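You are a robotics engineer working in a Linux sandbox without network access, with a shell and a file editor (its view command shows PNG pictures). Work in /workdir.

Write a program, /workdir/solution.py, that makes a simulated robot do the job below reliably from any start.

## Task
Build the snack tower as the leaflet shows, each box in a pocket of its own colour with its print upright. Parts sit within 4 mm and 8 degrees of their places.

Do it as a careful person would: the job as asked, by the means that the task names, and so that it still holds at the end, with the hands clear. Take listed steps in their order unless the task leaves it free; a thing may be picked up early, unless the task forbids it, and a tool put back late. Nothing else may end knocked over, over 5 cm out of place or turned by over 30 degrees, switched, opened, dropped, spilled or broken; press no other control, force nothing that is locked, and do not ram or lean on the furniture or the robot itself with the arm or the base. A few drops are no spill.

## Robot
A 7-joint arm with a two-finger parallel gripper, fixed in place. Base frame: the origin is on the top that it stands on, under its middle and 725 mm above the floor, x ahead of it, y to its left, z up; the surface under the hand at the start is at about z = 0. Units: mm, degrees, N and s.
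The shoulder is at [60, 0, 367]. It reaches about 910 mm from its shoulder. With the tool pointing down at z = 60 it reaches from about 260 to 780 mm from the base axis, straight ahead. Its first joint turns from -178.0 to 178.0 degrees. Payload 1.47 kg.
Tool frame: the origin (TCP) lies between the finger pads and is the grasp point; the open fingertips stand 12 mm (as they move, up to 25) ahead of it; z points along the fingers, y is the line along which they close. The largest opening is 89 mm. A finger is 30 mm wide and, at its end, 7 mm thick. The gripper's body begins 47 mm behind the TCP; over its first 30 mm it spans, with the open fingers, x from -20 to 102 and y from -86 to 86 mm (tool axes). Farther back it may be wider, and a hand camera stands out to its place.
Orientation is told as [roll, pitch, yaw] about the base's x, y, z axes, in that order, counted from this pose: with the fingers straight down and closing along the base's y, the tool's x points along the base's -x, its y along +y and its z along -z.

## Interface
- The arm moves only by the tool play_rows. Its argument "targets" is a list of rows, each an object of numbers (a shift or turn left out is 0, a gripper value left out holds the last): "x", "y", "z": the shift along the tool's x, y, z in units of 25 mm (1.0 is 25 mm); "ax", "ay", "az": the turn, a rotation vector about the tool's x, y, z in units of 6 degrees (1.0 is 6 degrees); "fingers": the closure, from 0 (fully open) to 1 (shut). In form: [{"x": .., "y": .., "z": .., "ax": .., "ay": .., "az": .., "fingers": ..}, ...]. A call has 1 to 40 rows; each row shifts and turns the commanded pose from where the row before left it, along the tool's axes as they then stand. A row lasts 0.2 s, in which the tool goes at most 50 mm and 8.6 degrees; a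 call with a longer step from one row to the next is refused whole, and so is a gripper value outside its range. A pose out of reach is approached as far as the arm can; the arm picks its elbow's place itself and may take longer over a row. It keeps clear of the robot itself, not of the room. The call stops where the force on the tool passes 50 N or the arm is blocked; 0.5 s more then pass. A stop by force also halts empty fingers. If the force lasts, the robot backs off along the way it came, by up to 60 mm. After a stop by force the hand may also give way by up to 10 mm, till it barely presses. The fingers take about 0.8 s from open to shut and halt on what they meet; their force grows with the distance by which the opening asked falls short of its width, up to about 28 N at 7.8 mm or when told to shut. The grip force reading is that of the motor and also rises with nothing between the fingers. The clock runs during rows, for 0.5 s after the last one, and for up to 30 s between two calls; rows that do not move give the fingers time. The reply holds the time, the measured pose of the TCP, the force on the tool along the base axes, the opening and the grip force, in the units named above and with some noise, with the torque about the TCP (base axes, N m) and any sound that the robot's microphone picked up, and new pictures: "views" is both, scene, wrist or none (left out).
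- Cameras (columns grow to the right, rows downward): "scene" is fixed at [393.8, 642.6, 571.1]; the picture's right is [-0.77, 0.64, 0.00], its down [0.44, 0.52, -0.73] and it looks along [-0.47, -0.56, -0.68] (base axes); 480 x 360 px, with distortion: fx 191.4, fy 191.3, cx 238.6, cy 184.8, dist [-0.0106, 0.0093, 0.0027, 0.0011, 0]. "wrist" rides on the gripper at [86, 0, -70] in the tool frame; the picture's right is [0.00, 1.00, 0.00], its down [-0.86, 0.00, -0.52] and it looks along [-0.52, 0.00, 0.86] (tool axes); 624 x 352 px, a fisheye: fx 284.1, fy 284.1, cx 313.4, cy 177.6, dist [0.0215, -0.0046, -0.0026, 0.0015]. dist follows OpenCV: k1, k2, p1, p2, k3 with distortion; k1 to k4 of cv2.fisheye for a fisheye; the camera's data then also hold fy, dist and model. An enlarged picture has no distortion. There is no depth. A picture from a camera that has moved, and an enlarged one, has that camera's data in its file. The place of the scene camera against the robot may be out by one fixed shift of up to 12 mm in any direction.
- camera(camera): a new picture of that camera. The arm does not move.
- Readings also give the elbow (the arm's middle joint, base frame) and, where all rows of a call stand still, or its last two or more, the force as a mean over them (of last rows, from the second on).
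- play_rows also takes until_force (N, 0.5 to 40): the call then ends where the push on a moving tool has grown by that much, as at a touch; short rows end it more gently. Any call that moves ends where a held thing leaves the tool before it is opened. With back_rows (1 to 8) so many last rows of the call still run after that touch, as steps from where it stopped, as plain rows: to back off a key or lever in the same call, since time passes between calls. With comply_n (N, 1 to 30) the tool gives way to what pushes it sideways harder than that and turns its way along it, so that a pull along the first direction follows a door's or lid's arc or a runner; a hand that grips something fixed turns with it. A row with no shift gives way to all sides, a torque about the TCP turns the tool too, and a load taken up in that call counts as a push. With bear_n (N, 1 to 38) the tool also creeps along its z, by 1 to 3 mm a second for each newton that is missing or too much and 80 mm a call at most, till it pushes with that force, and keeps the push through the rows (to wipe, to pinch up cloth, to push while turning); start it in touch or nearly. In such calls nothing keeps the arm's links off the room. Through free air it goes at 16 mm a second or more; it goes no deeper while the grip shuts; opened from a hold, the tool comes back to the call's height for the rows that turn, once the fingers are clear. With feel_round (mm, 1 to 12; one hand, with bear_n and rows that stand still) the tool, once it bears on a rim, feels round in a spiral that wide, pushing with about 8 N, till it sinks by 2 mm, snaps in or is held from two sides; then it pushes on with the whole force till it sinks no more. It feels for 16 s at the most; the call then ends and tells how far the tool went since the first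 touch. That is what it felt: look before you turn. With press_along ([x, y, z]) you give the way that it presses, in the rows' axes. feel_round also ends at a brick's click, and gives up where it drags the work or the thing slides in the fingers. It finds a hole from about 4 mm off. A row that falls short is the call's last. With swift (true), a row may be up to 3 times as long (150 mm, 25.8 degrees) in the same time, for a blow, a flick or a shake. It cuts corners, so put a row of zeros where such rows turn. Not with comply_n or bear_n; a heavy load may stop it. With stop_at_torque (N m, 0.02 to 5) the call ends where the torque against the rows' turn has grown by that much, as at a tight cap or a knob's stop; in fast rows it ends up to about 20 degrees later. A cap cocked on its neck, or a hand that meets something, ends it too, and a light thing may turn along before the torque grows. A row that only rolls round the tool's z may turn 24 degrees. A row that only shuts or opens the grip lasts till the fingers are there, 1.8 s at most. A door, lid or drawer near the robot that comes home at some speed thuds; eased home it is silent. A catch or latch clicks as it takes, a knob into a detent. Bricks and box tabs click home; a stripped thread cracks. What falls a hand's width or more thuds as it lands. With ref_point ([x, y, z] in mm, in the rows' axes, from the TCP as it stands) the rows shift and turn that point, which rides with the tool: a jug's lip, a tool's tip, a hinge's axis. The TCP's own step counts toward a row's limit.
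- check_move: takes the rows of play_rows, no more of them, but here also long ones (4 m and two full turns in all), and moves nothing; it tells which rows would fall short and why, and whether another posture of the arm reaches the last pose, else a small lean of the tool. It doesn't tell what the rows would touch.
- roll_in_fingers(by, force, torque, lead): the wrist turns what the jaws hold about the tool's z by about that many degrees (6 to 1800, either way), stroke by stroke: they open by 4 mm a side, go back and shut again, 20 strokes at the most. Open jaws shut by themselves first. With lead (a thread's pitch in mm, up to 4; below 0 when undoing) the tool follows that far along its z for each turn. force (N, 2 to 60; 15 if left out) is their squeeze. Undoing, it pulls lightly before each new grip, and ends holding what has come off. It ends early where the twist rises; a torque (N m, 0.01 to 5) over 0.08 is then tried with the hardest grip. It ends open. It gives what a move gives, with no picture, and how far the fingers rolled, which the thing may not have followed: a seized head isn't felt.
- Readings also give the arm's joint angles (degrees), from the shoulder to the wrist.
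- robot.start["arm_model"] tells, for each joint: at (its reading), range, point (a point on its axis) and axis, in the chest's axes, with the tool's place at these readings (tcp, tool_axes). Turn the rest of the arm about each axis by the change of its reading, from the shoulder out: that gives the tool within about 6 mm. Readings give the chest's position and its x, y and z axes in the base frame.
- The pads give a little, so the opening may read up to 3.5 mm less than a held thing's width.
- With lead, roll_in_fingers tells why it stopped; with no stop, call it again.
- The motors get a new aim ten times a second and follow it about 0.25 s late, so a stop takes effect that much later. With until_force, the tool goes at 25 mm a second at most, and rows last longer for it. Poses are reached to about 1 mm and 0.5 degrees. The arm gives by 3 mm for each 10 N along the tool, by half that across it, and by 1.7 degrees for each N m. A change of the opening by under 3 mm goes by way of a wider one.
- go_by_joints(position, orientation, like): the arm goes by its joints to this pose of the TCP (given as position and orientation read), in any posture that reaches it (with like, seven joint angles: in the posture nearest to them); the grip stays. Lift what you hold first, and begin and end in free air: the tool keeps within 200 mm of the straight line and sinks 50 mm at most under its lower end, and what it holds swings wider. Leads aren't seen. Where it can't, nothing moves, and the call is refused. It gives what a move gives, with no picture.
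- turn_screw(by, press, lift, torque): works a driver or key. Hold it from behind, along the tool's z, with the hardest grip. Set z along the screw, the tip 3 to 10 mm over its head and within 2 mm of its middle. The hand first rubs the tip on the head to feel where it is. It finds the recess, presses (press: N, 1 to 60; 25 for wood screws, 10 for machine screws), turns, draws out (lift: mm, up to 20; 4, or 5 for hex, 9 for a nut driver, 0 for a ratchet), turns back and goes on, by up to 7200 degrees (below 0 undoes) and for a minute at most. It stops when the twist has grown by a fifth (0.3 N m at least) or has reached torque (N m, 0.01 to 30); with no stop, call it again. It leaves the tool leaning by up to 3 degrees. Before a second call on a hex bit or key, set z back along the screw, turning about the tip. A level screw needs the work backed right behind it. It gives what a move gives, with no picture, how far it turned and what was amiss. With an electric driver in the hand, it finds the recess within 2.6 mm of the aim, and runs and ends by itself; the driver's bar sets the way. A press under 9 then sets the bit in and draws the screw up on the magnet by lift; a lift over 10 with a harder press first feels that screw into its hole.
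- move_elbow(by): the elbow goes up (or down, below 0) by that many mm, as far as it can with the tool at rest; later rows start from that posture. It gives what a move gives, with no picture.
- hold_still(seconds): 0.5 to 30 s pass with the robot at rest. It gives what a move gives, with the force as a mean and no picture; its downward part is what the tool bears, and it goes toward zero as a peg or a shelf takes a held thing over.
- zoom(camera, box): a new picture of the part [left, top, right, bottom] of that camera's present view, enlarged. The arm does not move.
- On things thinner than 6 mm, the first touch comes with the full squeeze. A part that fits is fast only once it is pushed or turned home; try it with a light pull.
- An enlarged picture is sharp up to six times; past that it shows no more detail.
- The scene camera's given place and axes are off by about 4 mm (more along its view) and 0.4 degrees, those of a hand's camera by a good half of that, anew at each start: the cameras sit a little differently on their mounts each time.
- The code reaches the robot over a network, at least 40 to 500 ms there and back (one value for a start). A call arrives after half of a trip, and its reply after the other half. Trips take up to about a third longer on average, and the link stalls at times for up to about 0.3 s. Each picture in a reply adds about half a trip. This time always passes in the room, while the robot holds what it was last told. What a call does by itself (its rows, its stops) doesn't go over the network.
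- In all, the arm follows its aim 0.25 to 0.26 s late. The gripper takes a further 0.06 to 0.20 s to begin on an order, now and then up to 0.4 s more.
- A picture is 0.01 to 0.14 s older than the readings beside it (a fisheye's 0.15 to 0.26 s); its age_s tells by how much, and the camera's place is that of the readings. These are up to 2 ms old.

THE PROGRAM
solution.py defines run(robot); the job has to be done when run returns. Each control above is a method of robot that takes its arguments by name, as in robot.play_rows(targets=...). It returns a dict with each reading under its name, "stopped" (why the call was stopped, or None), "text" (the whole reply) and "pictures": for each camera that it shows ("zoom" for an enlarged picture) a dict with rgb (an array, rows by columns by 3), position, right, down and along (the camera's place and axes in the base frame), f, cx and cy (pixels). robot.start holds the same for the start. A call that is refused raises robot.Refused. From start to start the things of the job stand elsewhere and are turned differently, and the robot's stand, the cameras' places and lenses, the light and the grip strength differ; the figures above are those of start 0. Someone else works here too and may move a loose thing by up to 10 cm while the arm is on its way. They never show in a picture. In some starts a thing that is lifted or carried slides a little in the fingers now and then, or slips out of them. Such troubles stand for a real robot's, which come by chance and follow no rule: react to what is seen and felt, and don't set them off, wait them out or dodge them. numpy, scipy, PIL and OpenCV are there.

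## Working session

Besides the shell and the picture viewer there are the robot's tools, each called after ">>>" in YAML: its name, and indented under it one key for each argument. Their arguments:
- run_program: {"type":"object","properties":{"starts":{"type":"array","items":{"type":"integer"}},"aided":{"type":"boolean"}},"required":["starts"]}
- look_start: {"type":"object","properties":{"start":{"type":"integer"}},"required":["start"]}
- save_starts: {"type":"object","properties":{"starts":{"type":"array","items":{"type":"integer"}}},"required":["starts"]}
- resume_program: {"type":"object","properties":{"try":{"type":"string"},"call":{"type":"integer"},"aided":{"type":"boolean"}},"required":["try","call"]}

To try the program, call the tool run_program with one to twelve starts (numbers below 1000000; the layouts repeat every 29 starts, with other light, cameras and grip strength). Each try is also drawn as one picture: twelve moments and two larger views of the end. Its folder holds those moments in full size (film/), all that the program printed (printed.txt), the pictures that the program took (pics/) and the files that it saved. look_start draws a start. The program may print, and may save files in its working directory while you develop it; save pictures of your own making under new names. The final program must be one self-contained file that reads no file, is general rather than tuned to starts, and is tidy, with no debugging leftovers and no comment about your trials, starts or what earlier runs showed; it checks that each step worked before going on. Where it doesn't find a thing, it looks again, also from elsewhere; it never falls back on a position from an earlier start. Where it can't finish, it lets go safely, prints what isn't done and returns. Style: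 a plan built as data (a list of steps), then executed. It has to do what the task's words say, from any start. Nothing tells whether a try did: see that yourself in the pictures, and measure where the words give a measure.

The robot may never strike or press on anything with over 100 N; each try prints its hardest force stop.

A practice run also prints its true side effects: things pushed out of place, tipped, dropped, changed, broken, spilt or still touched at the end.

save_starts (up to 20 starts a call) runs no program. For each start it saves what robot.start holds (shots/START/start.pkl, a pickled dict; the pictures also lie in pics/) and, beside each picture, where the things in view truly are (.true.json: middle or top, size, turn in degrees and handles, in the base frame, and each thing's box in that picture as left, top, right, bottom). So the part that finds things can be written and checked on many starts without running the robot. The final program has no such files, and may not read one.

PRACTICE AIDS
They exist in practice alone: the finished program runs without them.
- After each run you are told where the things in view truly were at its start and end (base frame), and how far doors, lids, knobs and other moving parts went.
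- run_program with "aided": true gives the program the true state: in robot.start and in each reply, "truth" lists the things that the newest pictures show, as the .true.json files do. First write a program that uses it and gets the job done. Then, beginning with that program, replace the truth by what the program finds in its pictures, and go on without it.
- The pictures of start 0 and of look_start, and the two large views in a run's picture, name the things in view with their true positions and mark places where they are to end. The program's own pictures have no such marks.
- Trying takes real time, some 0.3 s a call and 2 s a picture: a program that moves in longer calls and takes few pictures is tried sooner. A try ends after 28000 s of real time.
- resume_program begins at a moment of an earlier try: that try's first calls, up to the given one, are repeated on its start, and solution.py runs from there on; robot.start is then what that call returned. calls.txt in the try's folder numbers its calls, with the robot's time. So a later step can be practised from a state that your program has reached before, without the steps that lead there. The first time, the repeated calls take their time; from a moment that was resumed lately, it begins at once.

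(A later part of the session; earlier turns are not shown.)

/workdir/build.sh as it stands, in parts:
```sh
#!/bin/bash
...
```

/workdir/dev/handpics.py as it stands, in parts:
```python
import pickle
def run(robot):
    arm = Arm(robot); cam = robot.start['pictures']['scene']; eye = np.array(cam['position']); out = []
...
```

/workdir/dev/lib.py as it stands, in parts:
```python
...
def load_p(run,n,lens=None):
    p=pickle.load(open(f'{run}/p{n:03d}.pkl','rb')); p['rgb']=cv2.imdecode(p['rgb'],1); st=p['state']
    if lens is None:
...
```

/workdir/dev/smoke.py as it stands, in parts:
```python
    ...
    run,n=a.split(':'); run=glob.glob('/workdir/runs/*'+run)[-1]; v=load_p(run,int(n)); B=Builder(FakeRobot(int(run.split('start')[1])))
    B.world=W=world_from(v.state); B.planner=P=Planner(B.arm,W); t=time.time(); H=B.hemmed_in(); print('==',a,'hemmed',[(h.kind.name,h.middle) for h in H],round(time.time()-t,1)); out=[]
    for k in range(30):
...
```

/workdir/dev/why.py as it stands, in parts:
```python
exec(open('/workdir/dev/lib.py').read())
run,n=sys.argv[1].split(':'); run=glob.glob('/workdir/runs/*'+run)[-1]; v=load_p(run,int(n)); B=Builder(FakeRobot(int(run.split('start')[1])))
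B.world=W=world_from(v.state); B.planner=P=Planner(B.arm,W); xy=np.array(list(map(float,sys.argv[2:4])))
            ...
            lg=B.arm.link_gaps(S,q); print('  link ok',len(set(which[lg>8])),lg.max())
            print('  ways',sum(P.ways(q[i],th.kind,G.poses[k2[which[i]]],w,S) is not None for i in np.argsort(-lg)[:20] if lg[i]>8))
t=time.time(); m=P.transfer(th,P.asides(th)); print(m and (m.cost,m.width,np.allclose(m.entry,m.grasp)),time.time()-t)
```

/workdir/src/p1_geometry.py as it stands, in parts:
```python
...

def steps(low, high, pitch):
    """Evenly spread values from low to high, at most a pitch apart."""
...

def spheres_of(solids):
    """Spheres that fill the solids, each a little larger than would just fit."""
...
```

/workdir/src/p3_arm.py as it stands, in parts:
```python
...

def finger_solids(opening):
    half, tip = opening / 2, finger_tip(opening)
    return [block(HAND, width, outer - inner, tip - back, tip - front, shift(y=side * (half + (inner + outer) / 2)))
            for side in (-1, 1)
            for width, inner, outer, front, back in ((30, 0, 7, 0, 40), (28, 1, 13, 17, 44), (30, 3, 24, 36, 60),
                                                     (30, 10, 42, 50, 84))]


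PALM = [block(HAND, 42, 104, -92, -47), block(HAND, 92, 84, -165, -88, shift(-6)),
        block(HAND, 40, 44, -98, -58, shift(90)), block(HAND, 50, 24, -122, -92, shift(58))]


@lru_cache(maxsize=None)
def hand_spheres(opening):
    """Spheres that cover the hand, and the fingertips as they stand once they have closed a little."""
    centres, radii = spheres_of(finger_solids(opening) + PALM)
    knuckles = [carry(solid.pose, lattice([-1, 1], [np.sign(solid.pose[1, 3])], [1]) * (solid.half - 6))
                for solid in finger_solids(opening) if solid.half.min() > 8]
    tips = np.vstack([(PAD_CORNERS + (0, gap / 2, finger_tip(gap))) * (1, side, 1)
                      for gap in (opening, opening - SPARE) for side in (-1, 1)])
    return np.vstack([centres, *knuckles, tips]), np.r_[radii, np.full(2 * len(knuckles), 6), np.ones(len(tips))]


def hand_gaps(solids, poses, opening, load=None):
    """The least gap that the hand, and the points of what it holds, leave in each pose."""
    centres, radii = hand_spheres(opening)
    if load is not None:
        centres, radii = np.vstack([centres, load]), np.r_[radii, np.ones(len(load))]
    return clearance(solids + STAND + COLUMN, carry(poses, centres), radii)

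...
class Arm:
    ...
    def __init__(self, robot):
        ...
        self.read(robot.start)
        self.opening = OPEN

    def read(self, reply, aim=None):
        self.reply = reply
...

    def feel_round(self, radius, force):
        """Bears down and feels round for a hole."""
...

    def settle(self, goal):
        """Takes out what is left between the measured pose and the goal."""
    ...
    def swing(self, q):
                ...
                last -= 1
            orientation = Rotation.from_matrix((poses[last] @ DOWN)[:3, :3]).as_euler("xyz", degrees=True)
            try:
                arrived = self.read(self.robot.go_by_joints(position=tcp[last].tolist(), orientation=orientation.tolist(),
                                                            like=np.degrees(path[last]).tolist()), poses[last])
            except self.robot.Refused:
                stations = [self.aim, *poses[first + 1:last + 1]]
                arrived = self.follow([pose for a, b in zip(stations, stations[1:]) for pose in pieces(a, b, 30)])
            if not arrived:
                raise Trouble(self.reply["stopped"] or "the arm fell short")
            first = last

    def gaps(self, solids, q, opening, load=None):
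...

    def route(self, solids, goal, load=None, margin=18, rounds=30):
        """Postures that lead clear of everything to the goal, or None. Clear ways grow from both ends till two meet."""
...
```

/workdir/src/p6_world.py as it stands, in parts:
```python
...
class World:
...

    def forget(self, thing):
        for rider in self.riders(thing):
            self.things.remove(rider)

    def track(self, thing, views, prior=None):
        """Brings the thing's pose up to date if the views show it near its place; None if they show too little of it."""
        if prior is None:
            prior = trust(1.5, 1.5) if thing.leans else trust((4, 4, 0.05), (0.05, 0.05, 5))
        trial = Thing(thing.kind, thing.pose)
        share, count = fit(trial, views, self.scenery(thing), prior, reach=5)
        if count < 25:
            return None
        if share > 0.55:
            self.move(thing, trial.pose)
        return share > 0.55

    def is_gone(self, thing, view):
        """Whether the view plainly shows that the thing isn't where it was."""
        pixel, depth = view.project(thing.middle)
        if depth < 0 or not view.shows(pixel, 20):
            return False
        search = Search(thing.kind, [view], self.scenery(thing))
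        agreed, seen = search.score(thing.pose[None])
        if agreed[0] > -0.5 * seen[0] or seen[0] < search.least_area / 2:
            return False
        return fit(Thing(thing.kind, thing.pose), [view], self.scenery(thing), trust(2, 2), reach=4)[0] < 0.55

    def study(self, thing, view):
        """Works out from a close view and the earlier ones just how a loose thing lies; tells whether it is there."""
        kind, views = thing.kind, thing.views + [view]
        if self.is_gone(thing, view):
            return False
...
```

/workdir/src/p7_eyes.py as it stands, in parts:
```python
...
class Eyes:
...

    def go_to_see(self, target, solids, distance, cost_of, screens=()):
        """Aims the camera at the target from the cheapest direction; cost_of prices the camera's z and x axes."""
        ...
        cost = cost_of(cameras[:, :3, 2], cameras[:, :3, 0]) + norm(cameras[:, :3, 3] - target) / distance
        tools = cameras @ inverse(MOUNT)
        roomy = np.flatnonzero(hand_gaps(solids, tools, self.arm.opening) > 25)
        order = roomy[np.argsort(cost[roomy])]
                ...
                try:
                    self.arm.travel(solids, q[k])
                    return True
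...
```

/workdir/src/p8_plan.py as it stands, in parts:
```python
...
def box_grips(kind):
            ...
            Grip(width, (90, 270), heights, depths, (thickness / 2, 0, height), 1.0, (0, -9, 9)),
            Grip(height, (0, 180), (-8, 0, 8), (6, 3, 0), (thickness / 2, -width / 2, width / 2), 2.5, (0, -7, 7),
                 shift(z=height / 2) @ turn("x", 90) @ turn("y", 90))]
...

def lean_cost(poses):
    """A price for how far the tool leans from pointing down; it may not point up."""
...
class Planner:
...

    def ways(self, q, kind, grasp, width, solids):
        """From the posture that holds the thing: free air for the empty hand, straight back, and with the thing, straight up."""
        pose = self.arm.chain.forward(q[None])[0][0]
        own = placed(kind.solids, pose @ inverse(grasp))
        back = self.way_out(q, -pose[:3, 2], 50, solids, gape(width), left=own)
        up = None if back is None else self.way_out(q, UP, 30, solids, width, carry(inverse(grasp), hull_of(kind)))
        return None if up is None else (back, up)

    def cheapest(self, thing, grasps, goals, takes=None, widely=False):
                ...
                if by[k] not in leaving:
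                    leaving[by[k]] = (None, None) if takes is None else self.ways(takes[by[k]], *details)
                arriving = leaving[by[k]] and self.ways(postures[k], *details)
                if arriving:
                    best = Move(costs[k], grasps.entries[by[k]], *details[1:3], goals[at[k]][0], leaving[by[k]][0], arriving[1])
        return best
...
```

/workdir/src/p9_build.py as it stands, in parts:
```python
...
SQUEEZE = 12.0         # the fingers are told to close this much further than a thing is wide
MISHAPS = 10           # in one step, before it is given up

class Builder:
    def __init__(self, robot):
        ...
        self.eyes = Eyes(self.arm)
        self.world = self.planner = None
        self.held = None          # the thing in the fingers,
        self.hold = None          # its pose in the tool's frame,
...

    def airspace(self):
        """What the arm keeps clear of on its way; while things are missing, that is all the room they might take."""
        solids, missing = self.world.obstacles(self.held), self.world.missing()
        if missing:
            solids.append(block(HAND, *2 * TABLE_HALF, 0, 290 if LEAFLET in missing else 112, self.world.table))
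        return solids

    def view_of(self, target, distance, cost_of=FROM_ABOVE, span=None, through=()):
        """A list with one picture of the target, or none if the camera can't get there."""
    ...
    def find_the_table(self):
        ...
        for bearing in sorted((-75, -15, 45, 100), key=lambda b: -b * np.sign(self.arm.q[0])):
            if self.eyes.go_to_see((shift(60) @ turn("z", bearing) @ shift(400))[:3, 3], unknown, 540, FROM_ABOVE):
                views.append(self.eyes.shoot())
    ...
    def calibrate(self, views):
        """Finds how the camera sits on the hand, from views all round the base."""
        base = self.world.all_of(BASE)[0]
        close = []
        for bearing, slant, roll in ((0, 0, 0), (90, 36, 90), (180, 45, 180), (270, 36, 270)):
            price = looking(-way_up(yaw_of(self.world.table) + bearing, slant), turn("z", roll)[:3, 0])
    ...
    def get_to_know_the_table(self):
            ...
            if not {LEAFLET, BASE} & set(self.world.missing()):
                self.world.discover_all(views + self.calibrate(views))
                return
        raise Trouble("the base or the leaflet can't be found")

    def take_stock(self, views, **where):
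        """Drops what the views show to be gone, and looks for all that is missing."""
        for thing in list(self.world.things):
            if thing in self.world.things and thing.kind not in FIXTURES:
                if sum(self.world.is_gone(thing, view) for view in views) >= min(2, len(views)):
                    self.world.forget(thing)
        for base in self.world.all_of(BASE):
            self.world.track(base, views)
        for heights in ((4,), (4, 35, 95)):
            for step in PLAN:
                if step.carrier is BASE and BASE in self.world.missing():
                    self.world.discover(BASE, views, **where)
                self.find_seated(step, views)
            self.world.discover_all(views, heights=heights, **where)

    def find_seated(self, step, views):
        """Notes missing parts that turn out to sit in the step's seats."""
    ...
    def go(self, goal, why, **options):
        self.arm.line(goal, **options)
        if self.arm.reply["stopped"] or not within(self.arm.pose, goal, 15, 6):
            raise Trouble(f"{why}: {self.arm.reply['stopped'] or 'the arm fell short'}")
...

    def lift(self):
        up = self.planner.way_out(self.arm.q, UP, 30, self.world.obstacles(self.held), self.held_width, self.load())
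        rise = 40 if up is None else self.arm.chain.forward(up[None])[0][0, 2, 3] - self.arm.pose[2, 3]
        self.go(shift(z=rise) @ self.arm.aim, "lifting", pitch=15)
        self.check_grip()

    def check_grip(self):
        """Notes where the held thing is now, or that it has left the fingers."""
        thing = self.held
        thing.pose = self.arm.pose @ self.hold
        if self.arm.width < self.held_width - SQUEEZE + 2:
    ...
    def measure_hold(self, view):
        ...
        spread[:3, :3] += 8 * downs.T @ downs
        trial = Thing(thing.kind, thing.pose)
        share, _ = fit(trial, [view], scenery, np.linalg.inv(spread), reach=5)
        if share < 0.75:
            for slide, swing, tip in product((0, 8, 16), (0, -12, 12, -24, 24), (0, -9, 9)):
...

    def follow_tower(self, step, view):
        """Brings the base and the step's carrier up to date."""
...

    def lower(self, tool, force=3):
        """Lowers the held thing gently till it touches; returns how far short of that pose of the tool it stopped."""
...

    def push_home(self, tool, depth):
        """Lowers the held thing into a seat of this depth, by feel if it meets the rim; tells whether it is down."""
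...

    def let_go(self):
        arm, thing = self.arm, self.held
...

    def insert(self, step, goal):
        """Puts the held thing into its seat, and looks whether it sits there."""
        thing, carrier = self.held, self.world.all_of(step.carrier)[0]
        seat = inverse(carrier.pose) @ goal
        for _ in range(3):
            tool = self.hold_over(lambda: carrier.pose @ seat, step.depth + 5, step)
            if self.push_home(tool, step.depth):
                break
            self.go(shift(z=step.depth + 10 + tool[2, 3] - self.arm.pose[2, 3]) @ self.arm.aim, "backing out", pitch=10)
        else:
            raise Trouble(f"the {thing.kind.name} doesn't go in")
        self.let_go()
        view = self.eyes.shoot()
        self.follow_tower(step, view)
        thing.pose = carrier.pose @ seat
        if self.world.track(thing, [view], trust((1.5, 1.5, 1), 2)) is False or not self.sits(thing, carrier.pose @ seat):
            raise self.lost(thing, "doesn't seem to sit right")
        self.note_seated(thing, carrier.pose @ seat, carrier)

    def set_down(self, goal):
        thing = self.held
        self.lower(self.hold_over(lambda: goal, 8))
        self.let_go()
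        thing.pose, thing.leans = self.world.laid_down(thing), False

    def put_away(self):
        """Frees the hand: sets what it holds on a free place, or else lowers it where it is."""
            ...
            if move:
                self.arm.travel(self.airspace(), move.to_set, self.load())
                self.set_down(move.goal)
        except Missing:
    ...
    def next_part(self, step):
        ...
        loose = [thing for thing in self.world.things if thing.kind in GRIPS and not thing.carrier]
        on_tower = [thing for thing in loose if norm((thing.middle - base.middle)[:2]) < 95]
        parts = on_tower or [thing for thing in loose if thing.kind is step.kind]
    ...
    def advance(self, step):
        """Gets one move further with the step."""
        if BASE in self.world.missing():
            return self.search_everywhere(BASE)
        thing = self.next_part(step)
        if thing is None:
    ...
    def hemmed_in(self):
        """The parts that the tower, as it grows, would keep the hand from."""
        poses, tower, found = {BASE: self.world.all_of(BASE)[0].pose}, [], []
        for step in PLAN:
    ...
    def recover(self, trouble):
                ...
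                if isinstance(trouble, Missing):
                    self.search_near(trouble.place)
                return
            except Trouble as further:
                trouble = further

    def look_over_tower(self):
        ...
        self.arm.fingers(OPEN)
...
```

View /tmp/m.png

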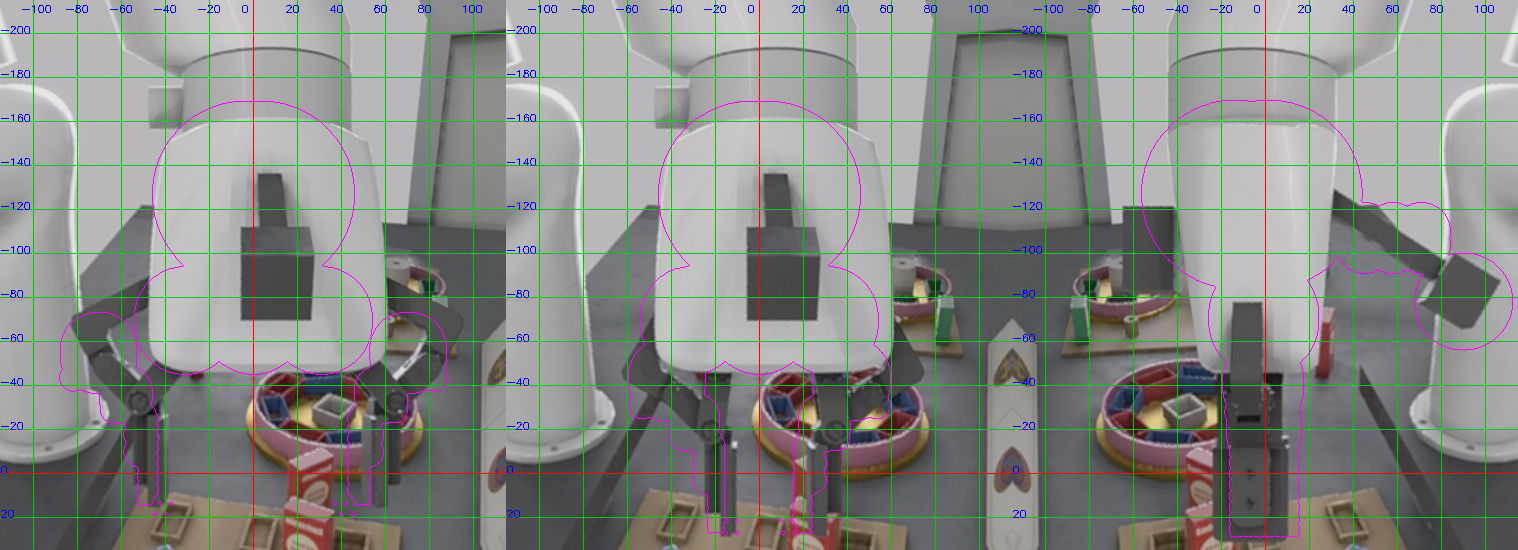

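```bash
cd /workdir; cat dev/ed.py; cp -r src /tmp/src_012; cat > /tmp/e1.py <<'E'
exec(open('/workdir/dev/ed.py').read())
def cut(p,a,b,new):
    import glob
    f=glob.glob(f'/workdir/src/{p}*')[0]; s=open(f).read(); i=s.index(a); j=s.index(b,i) if b else len(s); open(f,'w').write(s[:i]+new+s[j:])
cut('p1','def spheres_of(',None,'''def spheres_of(blocks, bead=10.0):
    """Spheres that fill the blocks, each a little larger than would just fit; beads fill out the edges of thick ones."""
    centres, radii = [], []
    for solid in blocks:
        radius = solid.half.min()
        groups = [(lattice(*(steps(radius - h, h - radius, 1.5 * radius) for h in solid.half)), 1.1 * radius)]
        if radius > 1.5 * bead:
            beads = lattice(*(steps(bead - h, h - bead, 3 * bead) for h in solid.half))
            groups.append((beads[(np.abs(beads) > solid.half - bead - 0.01).sum(1) > 1], bead))
        for points, size in groups:
            centres.append(carry(solid.pose, points))
            radii.append(np.full(len(points), size))
    return np.vstack(centres), np.concatenate(radii)


''')
sub('p1','''def steps(low''','''def roll_pitch_yaw(pose):
    yaw = yaw_of(pose)
    rest = turn("z", -yaw) @ pose
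    return [float(angle) for angle in (*np.degrees(np.arctan2([-rest[1, 2], -rest[2, 0]], [rest[1, 1], rest[0, 0]])), yaw)]


def steps(low''')
cut('p3','def finger_solids(','def hand_gaps(','''def finger_solids(opening):
    """Each finger, and the two links that bend out from it to the knuckle and back to the palm."""
    half, tip, shut = opening / 2, finger_tip(opening), OPEN - opening
    solids = []
    for side in (-1, 1):
        solids += [block(HAND, width, outer - inner, tip - back, tip - front, shift(y=side * (half + (inner + outer) / 2)))
                   for width, inner, outer, front, back in ((30, 0, 7, 0, 40), (28, 1, 13, 17, 44), (30, 3, 24, 36, 60))]
        knuckle = np.array([0, side * (half + 36 + 0.14 * shut), tip - 80 + 0.2 * shut])
        for end in ((0, side * (half + 16), tip - 50), (0, side * 44, knuckle[2] - 16)):
            way = end - knuckle
            at = shift(*knuckle) @ turn("x", np.degrees(np.arctan2(-way[1], way[2])))
            solids.append(block(HAND, 20, 17, -8.5, norm(way) + 8.5, at))
    return solids


PALM = [block(HAND, 44, 108, -92, -47), block(HAND, 66, 108, -160, -88), block(HAND, 28, 44, -132, -82, shift(-45)),
        block(HAND, 36, 32, -102, -63, shift(89)), block(HAND, 50, 20, -125, -92, shift(58))]     # the last two: the camera


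@lru_cache(maxsize=None)
def hand_spheres(opening):
    """Spheres that cover the hand, and the fingertips as they stand once they have closed a little."""
    centres, radii = spheres_of(finger_solids(opening) + PALM)
    tips = np.vstack([(PAD_CORNERS + (0, gap / 2, finger_tip(gap))) * (1, side, 1)
                      for gap in (opening, max(opening - SPARE, 0)) for side in (-1, 1)])
    return np.vstack([centres, tips]), np.r_[radii, np.ones(len(tips))]


''')
sub('p3','''            orientation = Rotation.from_matrix((poses[last] @ DOWN)[:3, :3]).as_euler("xyz", degrees=True)
            try:
                arrived = self.read(self.robot.go_by_joints(position=tcp[last].tolist(), orientation=orientation.tolist(),
                                                            like=np.degrees(path[last]).tolist()), poses[last])
            except self.robot.Refused:
                stations = [self.aim, *poses[first + 1:last + 1]]
                arrived = self.follow([pose for a, b in zip(stations, stations[1:]) for pose in pieces(a, b, 30)])
            if not arrived:
                raise Trouble(self.reply["stopped"] or "the arm fell short")
            first = last
''','''            first = self.hop(path, poses, first, last)

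    def hop(self, path, poses, first, last):
        """Goes along the path to the last place or, if the robot refuses that, to a nearer one; returns the place."""
        try:
            arrived = self.read(self.robot.go_by_joints(
                position=poses[last, :3, 3].tolist(), orientation=roll_pitch_yaw(poses[last] @ DOWN),
                like=np.degrees(path[last]).tolist()), poses[last])
        except self.robot.Refused:
            if last > first + 2:
                return self.hop(path, poses, first, (first + last) // 2)
            arrived = self.line(poses[last], 30)
        if not arrived:
            raise Trouble(self.reply["stopped"] or "the arm fell short")
        return last
''')
cut('p3','    def route(',None,'''    def travel(self, zones, goal, load=None, risk=None):
        way = Router(self, zones, goal, load, risk).find()
        if way is None:
            raise Trouble("no clear way")
        for q in way[1:]:
            self.swing(q)


class Router:
    """Finds postures that lead the arm, with the points of its load, clear of everything to a goal.

    zones: lists of solids; close to its ends, the way may be as near to a zone as that end is.
    risk: gives a price for each of the places that the load passes.
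    """
    MARGIN = 18

    def __init__(self, arm, zones, goal, load, risk):
        self.arm, self.chain, self.zones, self.load, self.risk = arm, arm.chain, zones, load, risk
        self.ends, self.random = np.array([arm.q, goal]), arm.random
        self.tight = [arm.gaps(zone, self.ends, arm.opening, load) - 2 for zone in zones]

    @staticmethod
    def samples(starts, stops):
        shares = np.linspace(0, 1, 4 + int(np.abs(stops - starts).max() / 0.05))
        return shares, (starts[:, None] + shares[:, None] * (stops - starts)[:, None]).reshape(-1, 7)

    def clear_share(self, starts, stops):
        """How much of each straight way is clear."""
        shares, q = self.samples(starts, stops)
        clear = ((q > self.chain.low) & (q < self.chain.high)).all(1)
        for zone, tight in zip(self.zones, self.tight):
            needed = np.minimum(self.MARGIN, (tight + 40 * np.abs(q[:, None] - self.ends).max(2)).min(1))
            clear &= self.arm.gaps(zone, q, self.arm.opening, self.load) >= needed
        return shares[np.maximum(clear.reshape(len(starts), -1).cumprod(1).sum(1) - 1, 0)]

    def prices(self, starts, stops):
        starts, stops = np.broadcast_arrays(np.atleast_2d(starts), stops)
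        lengths = norm(stops - starts)
        if not self.risk:
            return lengths
        places = carry(self.chain.forward(self.samples(starts, stops)[1])[0], self.load.mean(0)[None])[:, 0]
        return lengths * (1 + self.risk(places).reshape(len(starts), -1).mean(1))

    def is_clear(self, *way):
        return (self.clear_share(np.array(way[:-1]), np.array(way[1:])) == 1).all()

    def improved(self, way):
        """The way with its bends moved or left out, where that is cheaper and stays clear."""
        if self.risk and len(way) < 5:
            way = [q for a, b in zip(way, way[1:]) for q in np.linspace(a, b, 4 // (len(way) - 1) + 1)[:-1]] + way[-1:]
        for age in range(8):
            for k in range(len(way) - 2, 0, -1):
                before, bend, after = way[k - 1:k + 2]
                flatter = bend + self.random.uniform(0, 1, (12, 7)) ** 2 * (np.clip(bend, *np.sort([before, after], 0)) - bend)
                aside = self.random.normal(0, 0.2, (24, 3)) @ np.linalg.pinv(self.chain.jacobian(bend[None])[1][0], 0.05)[:, :3].T
                bends = np.vstack([bend, flatter, bend + aside])
                prices = self.prices(before, bends) + self.prices(bends, after)
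                if (age > 3 or not self.risk) and self.prices(before, after)[0] < prices.min() + 0.5 and self.is_clear(before, after):
                    del way[k]
                    continue
                cheaper = [j for j in np.argsort(prices)[:12] if prices[j] < prices[0]]
                way[k] = next((bends[j] for j in cheaper if self.is_clear(before, bends[j], after)), bend)
        return way

    def find(self, rounds=60):
        """The way, or None. Clear ways grow from both ends till two meet."""
        ends, random = self.ends, self.random
        lifts = np.array([shift(x, y, z) for z in (60, 130, 220) for x, y in ((0, 0), (-60, 0), (0, 60), (0, -60))])
        trees, tried = [[[q]] for q in ends], set()
        for age in range(rounds):
            tips = [np.array([way[-1] for way in tree]) for tree in trees]
            lengths = [np.array([norm(np.diff(way, axis=0)).sum() for way in tree]) for tree in trees]
            costs = norm(tips[0][:, None] - tips[1]) + (lengths[0][:, None] + lengths[1]) / max(age, 1)
            pairs = [pair for pair in zip(*np.unravel_index(np.argsort(costs, None)[:1000], costs.shape)) if pair not in tried][:16]
            tried.update(pairs)
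            for i, j in pairs:
                if self.is_clear(tips[0][i], tips[1][j]):
                    return self.improved(trees[0][i] + trees[1][j][::-1])
            for tree, own in zip(trees, tips):
                aims = ends[0] + random.uniform(0, 1, (24, 1)) * (ends[1] - ends[0]) + random.normal(0, min(0.3 + 0.04 * age, 1.5), (24, 7))
                if age == 0:
                    aims[:len(lifts)] = self.chain.solve(lifts @ self.chain.forward(own)[0], np.tile(own, (len(lifts), 1)))[0]
                nearest = norm(aims[:, None] - own).argmin(1)
                moves = np.clip(aims, self.chain.low + 0.1, self.chain.high - 0.1) - own[nearest]
                moves /= np.maximum(1, np.abs(moves).max(1, keepdims=True))
                shares = self.clear_share(own[nearest], own[nearest] + moves)
                tree += [tree[k] + [own[k] + share * move] for k, move, share in zip(nearest, moves, shares) if share > 0.15]
        return None


''')
sub('p3','''        self.opening = OPEN

    def read''','''        self.opening, self.random = OPEN, np.random.default_rng(0)

    def read''')
sub('p7','def go_to_see(self, target, solids, distance','def go_to_see(self, target, zones, distance')
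sub('p7','''        tools = cameras @ inverse(MOUNT)
''','''        tools, solids = cameras @ inverse(MOUNT), sum(zones, [])
''')
sub('p7','self.arm.travel(solids, q[k])','self.arm.travel(zones, q[k])')

# ---- world
sub('p6','''    def forget(self, thing):
        for rider in self.riders(thing):
            self.things.remove(rider)
''','''    def forget(self, thing):
        for rider in self.riders(thing):
            self.things.remove(rider)

    def whole(self, thing):
        """The kind that the thing makes up with all that sits in it."""
        solids = [solid for rider in self.riders(thing) for solid in placed(rider.solids, inverse(thing.pose))]
        if len(solids) == len(thing.kind.solids):
            return thing.kind
        return Kind(thing.kind.name, thing.kind.colour, solids, thing.kind.half + (0, 0, 30), 1, UPRIGHT)

    def find_again(self, thing, views):
        """Follows an upright thing that was moved a little, with all that sits in it."""
        search = Search(self.whole(thing), views, self.scenery(*self.riders(thing)))
        poses = [search.climb(guesses[0], np.array([6, 6, 0, 0, 0, 8]))
                 for guesses in search.guesses(shift(*thing.pose[:2, 3]), (160, 160), (0,), 1)]
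        best = max((search.judge(pose @ turn("z", yaw), RESTING) for pose in poses for yaw in range(0, 360, 45)),
                   key=lambda sighting: sighting.share)
        if best.share > 0.5:
            self.move(thing, best.thing.pose)

    def risk(self, places):
        """A price for carrying a thing over each place: if it slips, it bounces the further the higher it was,
        and it is hard to get back from the table's edges, the leaflet, the robot's stand and the tower."""
        below = places[:, None] * (1, 1, 0) + np.outer((5, 80), UP)
        traps = STAND + [thing.solids[thing.kind is LEAFLET] for thing in self.things if thing.kind in (LEAFLET, BASE)]
        gaps = np.minimum(clearance(traps, below, np.zeros(2), 400),
                          (TABLE_HALF - np.abs(carry(inverse(self.table), places)[:, :2])).min(1))
        height = np.maximum(places[:, 2], 0)
        return height / 100 + 6 * np.exp(-(np.maximum(gaps, 0) / (30 + 0.6 * height)) ** 2)
''')
sub('p6','''        trial = Thing(thing.kind, thing.pose)
        share, count = fit(trial, views, self.scenery(thing), prior, reach=5)
''','''        trial = Thing(self.whole(thing), thing.pose)
        share, count = fit(trial, views, self.scenery(*self.riders(thing)), prior, reach=5)
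''')

# ---- planning
sub('p8','Grip(height, (0, 180), (-8, 0, 8), (6, 3, 0),','Grip(height, (0, 180), (-10, 0, 10), (6, 3, 0, -4),')
sub('p8','''    def ways(self, q, kind, grasp, width, solids):
        """From the posture that holds the thing: free air for the empty hand, straight back, and with the thing, straight up."""
        pose = self.arm.chain.forward(q[None])[0][0]
        own = placed(kind.solids, pose @ inverse(grasp))
        back = self.way_out(q, -pose[:3, 2], 50, solids, gape(width), left=own)
        up = None if back is None else self.way_out(q, UP, 30, solids, width, carry(inverse(grasp), hull_of(kind)))
        return None if up is None else (back, up)
''','''    def way_off(self, q, solids, width, load, aslant=True):
        """The posture in free air that a held thing is lifted to: straight up or, failing that, aslant; else None."""
        directions = [UP] + [way_up(bearing, slant) for slant in (20, 55) for bearing in range(0, 360, 60)] * aslant
        ends = (self.way_out(q, direction, 30, solids, width, load) for direction in directions)
        return next((end for end in ends if end is not None), None)

    def ways(self, q, kind, grasp, width, solids, aslant):
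        """From the posture that holds the thing: free air for the empty hand, straight back, and with the thing."""
        pose = self.arm.chain.forward(q[None])[0][0]
        own = placed(kind.solids, pose @ inverse(grasp))
        back = self.way_out(q, -pose[:3, 2], 50, solids, gape(width), left=own)
        up = None if back is None else self.way_off(q, solids, width, carry(inverse(grasp), hull_of(kind)), aslant)
        return None if up is None else (back, up)
''')
sub('p8','''self.ways(takes[by[k]], *details)
                arriving = leaving[by[k]] and self.ways(postures[k], *details)
                if arriving:
                    best = Move(costs[k], grasps''','''self.ways(takes[by[k]], *details, widely)
                cost = costs[k] + 8 * hidden_share(thing.kind, goals[at[k]][0], details[1], solids) ** 2
                arriving = leaving[by[k]] and not (best and cost >= best.cost) and self.ways(postures[k], *details, False)
                if arriving:
                    best = Move(cost, grasps''')
sub('p8','''def lean_cost(''','''def hidden_share(kind, goal, grasp, solids):
    """How much of a thing that is held just over its goal the solids hide from the hand's camera."""
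    pose = shift(z=25) @ goal
    eye, points = (pose @ grasp @ MOUNT)[:3, 3], carry(pose, hull_of(kind))
    return (cast(solids, eye, unit(points - eye))[0] < norm(points - eye)).mean()


def lean_cost(''')

# ---- building
cut('p9','    def airspace(','    def view_of(','''    def airspace(self):
        """The zones that the arm keeps clear of on its way: what is known, and all the room that missing things might take."""
        zones, missing = [self.world.obstacles(self.held)], self.world.missing()
        if missing:
            zones.append([block(HAND, *2 * TABLE_HALF, 0, 290 if LEAFLET in missing else 112, self.world.table)])
        return zones

''')
sub('p9','turn("z", bearing) @ shift(400))[:3, 3], unknown, 540','turn("z", bearing) @ shift(400))[:3, 3], [unknown], 540')
cut('p9','    def take_stock(','    def find_seated(','''    def take_stock(self, views, **where):
        """Follows the tower, drops what the views show to be gone, and looks for all that is missing."""
        world, base = self.world, self.base
        if world.track(base, views) is False:
            world.find_again(base, views)
        for thing in [thing for step in PLAN[::-1] for thing in world.all_of(step.kind)]:
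            if len(world.riders(thing)) == 1 and sum(world.is_gone(thing, view) for view in views) >= min(2, len(views)):
                world.forget(thing)
        for heights in ((4,), (4, 35, 95)):
            for step in PLAN:
                self.find_seated(step, views)
            world.discover_all(views, heights=heights, **where)

''')
sub('p9','''        self.world = self.planner = None
''','''        self.world = self.planner = self.base = None
''')
sub('p9','''        base = self.world.all_of(BASE)[0]
        close = []
''','''        base, close = self.base, []
''')
sub('p9','''                self.world.discover_all(views + self.calibrate(views))
''','''                self.base = self.world.all_of(BASE)[0]
                self.world.discover_all(views + self.calibrate(views))
''')
cut('p9','    def lift(','    def check_grip(','''    def lift(self):
        up = self.planner.way_off(self.arm.q, self.world.obstacles(self.held), self.held_width, self.load())
        rise = 40 * UP if up is None else self.arm.chain.forward(up[None])[0][0, :3, 3] - self.arm.pose[:3, 3]
        self.go(shift(*rise) @ self.arm.aim, "lifting", pitch=15)
        self.check_grip()

    def carry_to(self, posture):
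        self.arm.travel(self.airspace(), posture, self.load(), self.world.risk)

''')
cut('p9','    def follow_tower(','    def lower(','''    def carrier_pose(self, step, view):
        """Follows the tower as a whole, and returns just where the view shows the step's carrier."""
        carrier = self.world.all_of(step.carrier)[0]
        found = self.world.track(self.base, [view], trust((2, 2, 0.05), (0.05, 0.05, 2)))
        trial = Thing(carrier.kind, carrier.pose)
        share, count = fit(trial, [view], self.world.scenery(carrier), trust((0.8, 0.8, 0.05), (0.05, 0.05, 0.7)), reach=2.5)
        if (found is False and share < 0.7) or (share < 0.3 and count > 40):
            raise Shifted("the tower isn't as it was")
        return trial.pose

    def hold_over(self, goal_in, height):
        """Brings the held thing over its goal, which goal_in finds in a view; returns the tool's pose that would set it there."""
        for _ in range(3):
            view = self.eyes.shoot()
            self.measure_hold(view)
            tool = goal_in(view) @ inverse(self.hold)
            if hand_gaps(self.world.obstacles(self.held), tool[None], self.held_width + SPARE / 2)[0] < -1:
                raise Trouble("the hand has no room, as the part lies in it")
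            rise = self.arm.pose[2, 3] - tool[2, 3]
            level = shift(z=max(rise, height)) @ tool
            settled = rise < height + 12 and within(level, self.arm.pose, 3, 2.5)
            if rise > height + 12:
                self.go(level, "lining up", pitch=15)
                self.go(shift(z=height + 6) @ tool, "lowering", pitch=10, until_force=5)
            else:
                self.go(shift(z=height) @ tool, "lining up", pitch=10)
            if settled:
                break
        self.arm.settle(shift(z=height) @ tool)
        return tool

''')
cut('p9','    def push_home(','    def let_go(','''    def push_home(self, tool, depth, probes):
        """Lowers the held thing into a seat of this depth; tells whether it is down.

        Where it meets the rim, it is raised and tried a little aside, first toward where the rim pushes it.
        """
        axes = (tool @ self.hold)[:3, :2]
        untried, aside = [axes @ point for point in PROBES], np.zeros(3)
        short = self.lower(tool)
        for _ in range(probes):
            if short <= depth - 7:
                break
            lead = aside / 2 + np.clip(self.arm.reply["force"], -1.5, 1.5) * (1, 1, 0)
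            aside = untried.pop(np.argmin(norm(untried - lead)))
            over = shift(*aside + (short + 3) * UP) @ tool
            self.go(shift(z=3) @ self.arm.aim, "raising")
            self.arm.line(over)
            self.arm.settle(over)
            short = self.lower(tool)
        if 1.5 < short <= depth - 7:
            short = self.lower(tool, 10)
        return short < 4

''')
cut('p9','    def insert(','    def put_away(','''    def insert(self, step, goal):
        """Puts the held thing into its seat, and looks whether it sits there."""
        thing, carrier = self.held, self.world.all_of(step.carrier)[0]
        seat = inverse(carrier.pose) @ goal
        for probes in (5, 10, len(PROBES)):
            tool = self.hold_over(lambda view: self.carrier_pose(step, view) @ seat, step.depth + 5)
            if self.push_home(tool, step.depth, probes):
                break
            self.go(shift(z=step.depth + 10 + tool[2, 3] - self.arm.pose[2, 3]) @ self.arm.aim, "backing out", pitch=10)
        else:
            raise Trouble(f"the {thing.kind.name} doesn't go in")
        self.let_go()
        self.note_seated(thing, carrier.pose @ seat, carrier)
        view = self.eyes.shoot()
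        goal = self.carrier_pose(step, view) @ seat
        if self.world.track(thing, [view], trust((1.5, 1.5, 1), 2)) is False or not self.sits(thing, goal):
            raise self.lost(thing, "doesn't seem to sit right")
        self.note_seated(thing, carrier.pose @ seat, carrier)

    def set_down(self, goal):
        thing = self.held
        self.lower(self.hold_over(lambda view: goal, 8))
        self.let_go()
        thing.pose, thing.leans = self.world.laid_down(thing), False

''')
sub('p9','''                self.arm.travel(self.airspace(), move.to_set, self.load())
                self.set_down''','''                self.carry_to(move.to_set)
                self.set_down''')
sub('p9','''        self.arm.travel(self.airspace(), move.to_set, self.load())
        if any''','''        self.carry_to(move.to_set)
        if any''')
sub('p9','''        base = self.world.all_of(BASE)[0]
        loose =''','''        loose =''')
sub('p9','norm((thing.middle - base.middle)[:2]) < 95','norm((thing.middle - self.base.middle)[:2]) < 95')
sub('p9','''        if BASE in self.world.missing():
            return self.search_everywhere(BASE)
''','')
sub('p9','{BASE: self.world.all_of(BASE)[0].pose}','{BASE: self.base.pose}')
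sub('p9','middle = self.world.all_of(BASE)[0].middle + 70 * UP','middle = self.base.middle + 70 * UP')
sub('p9','''                    self.search_near(trouble.place)
''','''                    self.search_near(trouble.place)
                if isinstance(trouble, Shifted):
                    self.look_over_tower()
''')
sub('p9','''def run(robot):''','''class Shifted(Trouble):
    """The tower doesn't look as it should."""


def run(robot):''')
sub('p9','''MISHAPS = 10 ''','''PROBES = [point for point in lattice(*[steps(-2.4, 2.4, 1.2)] * 2) if 0 < norm(point) < 3]     # round a seat's middle
MISHAPS = 10 ''')
cut('p3','    def feel_round(','    def settle(','')
sub('p9','within(self.arm.pose, goal, 15, 6)','within(self.arm.pose, goal, 8, 4)')
E
python3 /tmp/e1.py; sed -i 's/for i in np.argsort(-lg)\[:20\] if/for i in np.argsort(-lg)[:20] if/; s/G.poses\[k2\[which\[i\]\]\],w,S)/G.poses[k2[which[i]]],w,S,True)/' dev/why.py; sed -i 's/B.planner=P=Planner(B.arm,W); t=time/B.base=W.all_of(BASE)[0]; B.planner=P=Planner(B.arm,W); t=time/' dev/smoke.py; ./build.sh; export OMP_NUM_THREADS=1; python3 dev/handdraw.py 14 -4 >/dev/null; python3 dev/why.py 012_start5:77 675 171; python3 -c "
exec(open('/workdir/dev/lib.py').read()); print(len(hand_spheres(32)[0]))"
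```

```text
def sub(p,a,b):
    import glob
    p=glob.glob('/workdir/src/'+p+'*')[0]; s=open(p).read(); assert s.count(a)==1,(p,s.count(a),a); open(p,'w').write(s.replace(a,b))
def between_(p,a,b,new):
    import glob
    p=glob.glob('/workdir/src/'+p+'*')[0]; s=open(p).read(); assert s.count(a)==1,(p,s.count(a),a); i=s.index(a); j=s.index(b,i) if b else len(s); open(p,'w').write(s[:i]+new+s[j:])
blue wafer box [674.81 170.29   9.  ] 90.00810126474101 -178.40982093456458
w 40.0 n 1298 hand ok 0 best gap -38.40716355447692
w 18.0 n 1354 hand ok 0 best gap -42.773873467055274
w 80.0 n 750 hand ok 1 best gap 3.8510410327183706
  leans [(0.5, 0.0, -0.9)]
  ik 1
  link ok 1 45.0
  ways 20
(np.float64(22.391230692057775), np.float64(80.0), True) 0.4646573066711426
240
```

View /tmp/m.png

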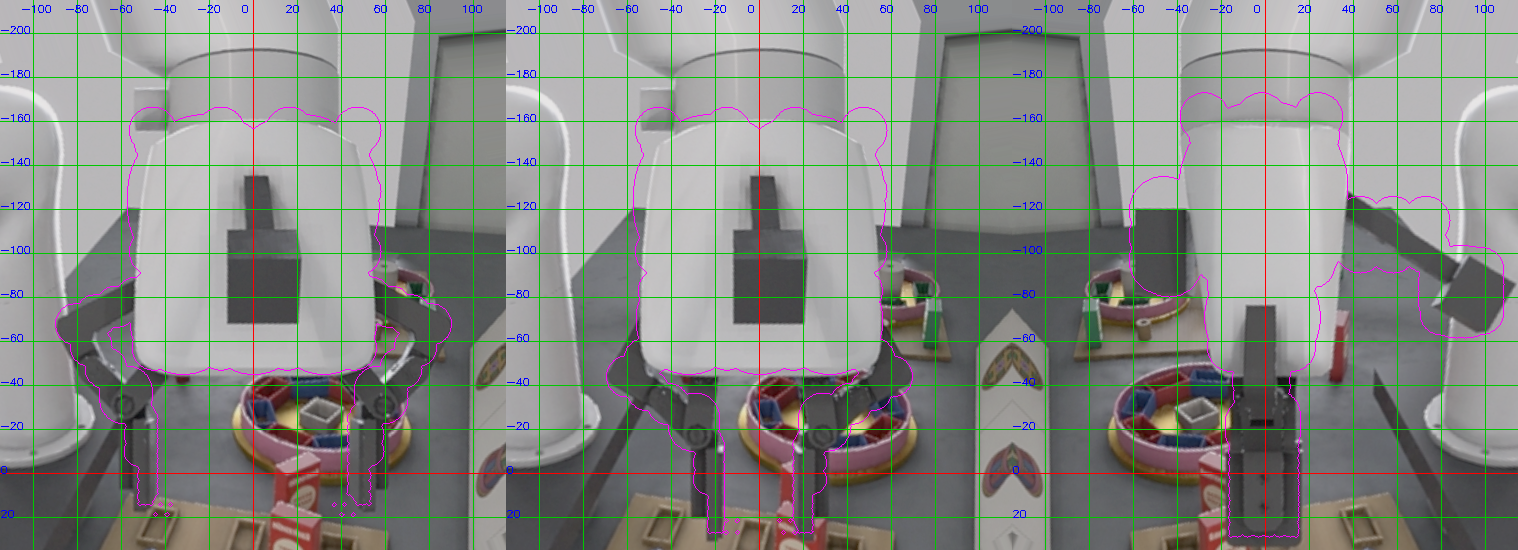

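```bash
cd /workdir; export OMP_NUM_THREADS=1; python3 - <<'E'
exec(open('/workdir/dev/ed.py').read())
sub('p3','(28, 1, 13, 17, 44)','(22, 1, 13, 10, 44)'); sub('p3','block(HAND, 36, 32, -102, -63, shift(89))','block(HAND, 38, 32, -102, -63, shift(91))')
E
cat > dev/smoke.py <<'E'
exec(open('/workdir/dev/lib.py').read())
def first_full(run):
    for n in range(12,60):
        st=pickle.load(open(f'{run}/p{n:03d}.pkl','rb'))['state']
        if st and len(st['things'])>=18: return st
for a in sys.argv[1:]:
    run=glob.glob('/workdir/runs/*'+a)[-1]; st=first_full(run); B=Builder(FakeRobot(int(run.split('start')[1])))
    B.world=W=world_from(st); B.base=W.all_of(BASE)[0]; B.planner=P=Planner(B.arm,W); t0=t=time.time(); H=B.hemmed_in(); out=[f'hemmed {len(H)} {time.time()-t:.0f}s']; zs=[]; rt=[]; hops=[]
    for k in range(30):
        if not B.unfinished(): break
        step=B.unfinished()[0]; early=bool(H); th=H.pop(0) if H else B.next_part(step); t=time.time()
        if th is None: out.append('missing '+step.text); break
        seats=[] if early else B.seat_goals(step,th)
        m=P.transfer(th,[seats]+P.asides(th))
        if m is None:
            out.append(f'NONE {th.kind.name} {th.middle.round()}'); th.failures+=1
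            if th.failures>2: break
            continue
        direct=any(m.goal is s for s,_ in seats); skew=not np.allclose(m.entry,m.grasp)
        if m.cost>5 or time.time()-t>4: out.append(f"{th.kind.name[:3]} t{tilt_of(th.pose):.0f} c{m.cost:.0f} w{m.width:.0f} {180 - tilt_of(th.pose @ m.grasp):.0f}/{180 - tilt_of(m.goal @ m.grasp):.0f}{'' if direct else ' ASIDE'}{' SKEW'*skew}"+(f" {time.time()-t:.0f}s" if time.time()-t>4 else ''))
        if os.environ.get('ROUTE'):
            A=B.arm; S=W.obstacles(th); load=carry(inverse(m.grasp),hull_of(th.kind)); A.q=P.way_off(A.chain.solve((th.pose@m.grasp)[None],m.to_take[None])[0][0],S,m.width,load); A.opening=m.width; t=time.time()
            way=None if A.q is None else Router(A,[S],m.to_set,load,W.risk).find(); rt.append(time.time()-t)
            if way is None: out.append('NOWAY')
            else: zs.append(carry(A.chain.forward(np.vstack([np.linspace(a_,b_,12) for a_,b_ in zip(way,way[1:])]))[0],load.mean(0)[None])[:,0,2].max()); hops.append(len(way)-1)
        th.pose=m.goal
        if direct: th.carrier=W.all_of(step.carrier)[0]
    print(a[4:],f'{time.time()-t0:.0f}s',' | '.join(out),*(['\n    z',np.round(zs).astype(int),'hops',np.mean(hops).round(1),'t',np.round([np.mean(rt),max(rt)],1)] if zs else []),flush=True)
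E
(ROUTE=1 python3 dev/smoke.py 012_start{1,5,19} > /tmp/a.txt; python3 dev/smoke.py 012_start{2,3,4,6,7,8} >> /tmp/a.txt) 2>&1 & python3 dev/smoke.py 011_start{0,10,11,13,15,18,25} 012_start{14,16,17} 2>&1 | cut -c1-260; wait; cut -c1-260 /tmp/a.txt
```

```text
start0 9s hemmed 0 2s | gre t90 c16 w36 0/0 ASIDE | gre t90 c7 w36 15/75
start10 8s hemmed 0 2s | red t90 c6 w40 15/75 | blu t90 c11 w40 45/45 ASIDE | gre t90 c6 w36 15/75
start11 3s hemmed 0 3s | missing centre post into the base
start13 9s hemmed 0 3s | red t90 c11 w40 15/75 ASIDE
start15 4s hemmed 0 4s | missing centre post into the base
start18 8s hemmed 0 3s
start25 12s hemmed 0 3s | blu t0 c8 w40 30/30 ASIDE | blu t90 c16 w40 0/0 ASIDE | blu t90 c11 w40 45/45 ASIDE
start14 13s hemmed 0 4s | NONE green mint box [ 854. -163.   28.] | gre t90 c8 w36 45/45 | NONE green mint box [ 854. -163.   28.] | NONE green mint box [ 854. -163.   28.]
start16 13s hemmed 0 4s | red t90 c16 w40 0/0 ASIDE | red t90 c11 w40 45/45 ASIDE | red t90 c12 w40 15/75 ASIDE
start17 15s hemmed 0 5s | blu t90 c15 w18 0/0 ASIDE | blu t90 c11 w18 30/60 ASIDE
start1 33s hemmed 0 5s | red t90 c6 w40 45/45 
    z [115 102 130 102 128 152 179 152 152 172 172 172 180 231 239] hops 3.2 t [1.5 3.1]
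start5 29s hemmed 0 2s | red t90 c10 w40 15/75 | red t90 c11 w40 15/75 ASIDE | NOWAY 
    z [123 102 234 431  70 102 164 152 152 150 172 232 172 183 239] hops 2.9 t [1.3 3.7]
start19 50s hemmed 0 2s | red t90 c17 w80 0/0 ASIDE | red t90 c12 w40 15/75 ASIDE | red t0 c5 w40 45/45 | blu t90 c12 w40 15/75 ASIDE | gre t0 c8 w18 45/45 SKEW 
    z [ 180 1056  102  102   59   98  888  179  152  152   83  152  150  189  176  173  221  252] hops 3.4 t [2.1 6.6]
start2 9s hemmed 0 3s | gre t90 c12 w36 0/90 SKEW
start3 11s hemmed 0 5s | red t90 c7 w40 45/45 | blu t90 c11 w40 15/75 ASIDE | blu t90 c11 w40 15/75 ASIDE
start4 7s hemmed 0 2s | blu t90 c12 w40 15/75 ASIDE
start6 10s hemmed 0 4s | blu t90 c11 w40 45/45 ASIDE
start7 9s hemmed 0 3s | gre t90 c18 w56 0/0 ASIDE | gre t90 c7 w36 15/75
start8 8s hemmed 0 3s
```

```bash
cd /workdir; export OMP_NUM_THREADS=1; python3 dev/why.py 012_start14:67 854 -163; cat > /tmp/r7.py <<'E'
exec(open('/workdir/dev/lib.py').read())
run='/workdir/runs/012_start19'; v=load_p(run,21); B=Builder(FakeRobot(19)); B.world=W=world_from(v.state); P=Planner(B.arm,W); A=B.arm
for xy in ((-185,265),(-106,483),(-161,487)):
    th=min([t for t in W.things if t.kind in GRIPS],key=lambda t:norm(t.middle[:2]-xy)); S=W.obstacles(th); G=grasps_of(th.kind,False)
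    for widely in (False,True):
        c,q=P.reach(th.pose@G.entries,G.widths,S,widely); c=c+lean_cost(th.pose@G.entries)+G.costs; k=np.argsort(c)[:np.isfinite(c).sum()]; seen=set(); print(th.middle.round(),widely,len(k))
        for i in k:
            key=tuple(np.round(q[i,:3]/.6))
            if key not in seen and len(seen)<4: seen.add(key); print('  ',round(c[i],1),np.degrees(q[i]).round(),(th.pose@G.entries[i])[:3,2].round(1),'elbow',A.chain.forward(q[i][None])[1][0,3].round())
print(np.degrees(A.chain.low),np.degrees(A.chain.high))
E
python3 /tmp/r7.py
```

```text
green mint box [ 853.88 -163.16   27.99] 0.0016226219156411992 45.373838171702914
w 56.0 n 1040 hand ok 0 best gap -45.111911346684586
w 18.0 n 1272 hand ok 39 best gap 6.058831635688783
  leans [(-0.5, -0.5, -0.7), (-0.2, 0.2, -1.0), (0.0, 0.3, -0.9), (0.2, 0.5, -0.8), (0.3, 0.7, -0.7), (0.4, 0.8, -0.5), (0.5, 0.5, -0.7), (0.5, 0.8, -0.3), (0.6, 0.6, -0.5), (0.7, 0.7, -0.3)]
  ik 0
w 36.0 n 1374 hand ok 360 best gap 26.53859201844775
  leans [(-0.8, 0.6, -0.3), (-0.7, 0.5, -0.5), (-0.7, 0.7, -0.3), (-0.6, 0.4, -0.7), (-0.6, 0.6, -0.5), (-0.6, 0.8, -0.3), (-0.5, 0.2, -0.9), (-0.5, 0.5, -0.7), (-0.5, 0.7, -0.5), (-0.4, 0.4, -0.9), (-0.4, 0.6, -0.7), (-0.3, 0.1, -1.0), (-0.2, 0.2, -1.0), (-0.2, 0.5, -0.9), (-0.1, 0.3, -1.0), (0.1, 0.1, -1.0)]
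  ik 0
None 1.063875675201416
[-185.  265.   40.] False 38
   3.3 [163.  34.   2. 136. 109. -33. -18.] [ 0.2  0.5 -0.9] elbow [-140.   59.  579.]
   3.9 [ 106.   61.    1.   91.   34.   98. -164.] [-0.3 -0.9 -0.3] elbow [-17. 270. 465.]
[-185.  265.   40.] True 389
   0.6 [  85.   35.   34.  133.    4.   39. -137.] [-0.2 -0.5 -0.9] elbow [ 50. 206. 582.]
   0.8 [ 86.  29.  34. 134.   9.  42.  40.] [-0.2 -0.5 -0.9] elbow [ 44. 184. 601.]
   0.8 [ 63.  44.  54. 139. -48.  34.  86.] [-0.1 -0.2 -1. ] elbow [123. 220. 557.]
   1.3 [-138.   52.  -64.  148.   80.   31.   19.] [ 0.1  0.2 -1. ] elbow [-155. -129.  528.]
[-106.  483.    9.] False 19
   3.5 [102.  40.   3. 124. -27.   2.  24.] [-0.1  0.2 -1. ] elbow [  8. 222. 558.]
[-106.  483.    9.] True 82
   2.1 [  81.   48.   28.  108.  -39.   34. -153.] [-0. -0. -1.] elbow [ 74. 249. 530.]
   2.7 [  82.   53.   31.   97.  -31.   55. -160.] [ 0.1 -0.2 -1. ] elbow [ 68. 262. 508.]
   3.0 [ 97.  40.   6. 123. -44.   3.  37.] [-0.1  0.2 -1. ] elbow [ 26. 225. 559.]
   4.5 [ 86.  46.  27. 111. -57.  42. -43.] [ 0.2  0.1 -1. ] elbow [ 51. 244. 538.]
[-106.  483.    9.] False 19
   3.5 [102.  40.   3. 124. -27.   2.  24.] [-0.1  0.2 -1. ] elbow [  8. 222. 558.]
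[-106.  483.    9.] True 82
   2.1 [  81.   48.   28.  108.  -39.   34. -153.] [-0. -0. -1.] elbow [ 74. 249. 530.]
   2.7 [  82.   53.   31.   97.  -31.   55. -160.] [ 0.1 -0.2 -1. ] elbow [ 68. 262. 508.]
   3.0 [ 97.  40.   6. 123. -44.   3.  37.] [-0.1  0.2 -1. ] elbow [ 26. 225. 559.]
   4.5 [ 86.  46.  27. 111. -57.  42. -43.] [ 0.2  0.1 -1. ] elbow [ 51. 244. 538.]
[-175. -116. -175.   -3. -175.  -95. -175.] [175. 118. 175. 181. 175. 178. 175.]
```

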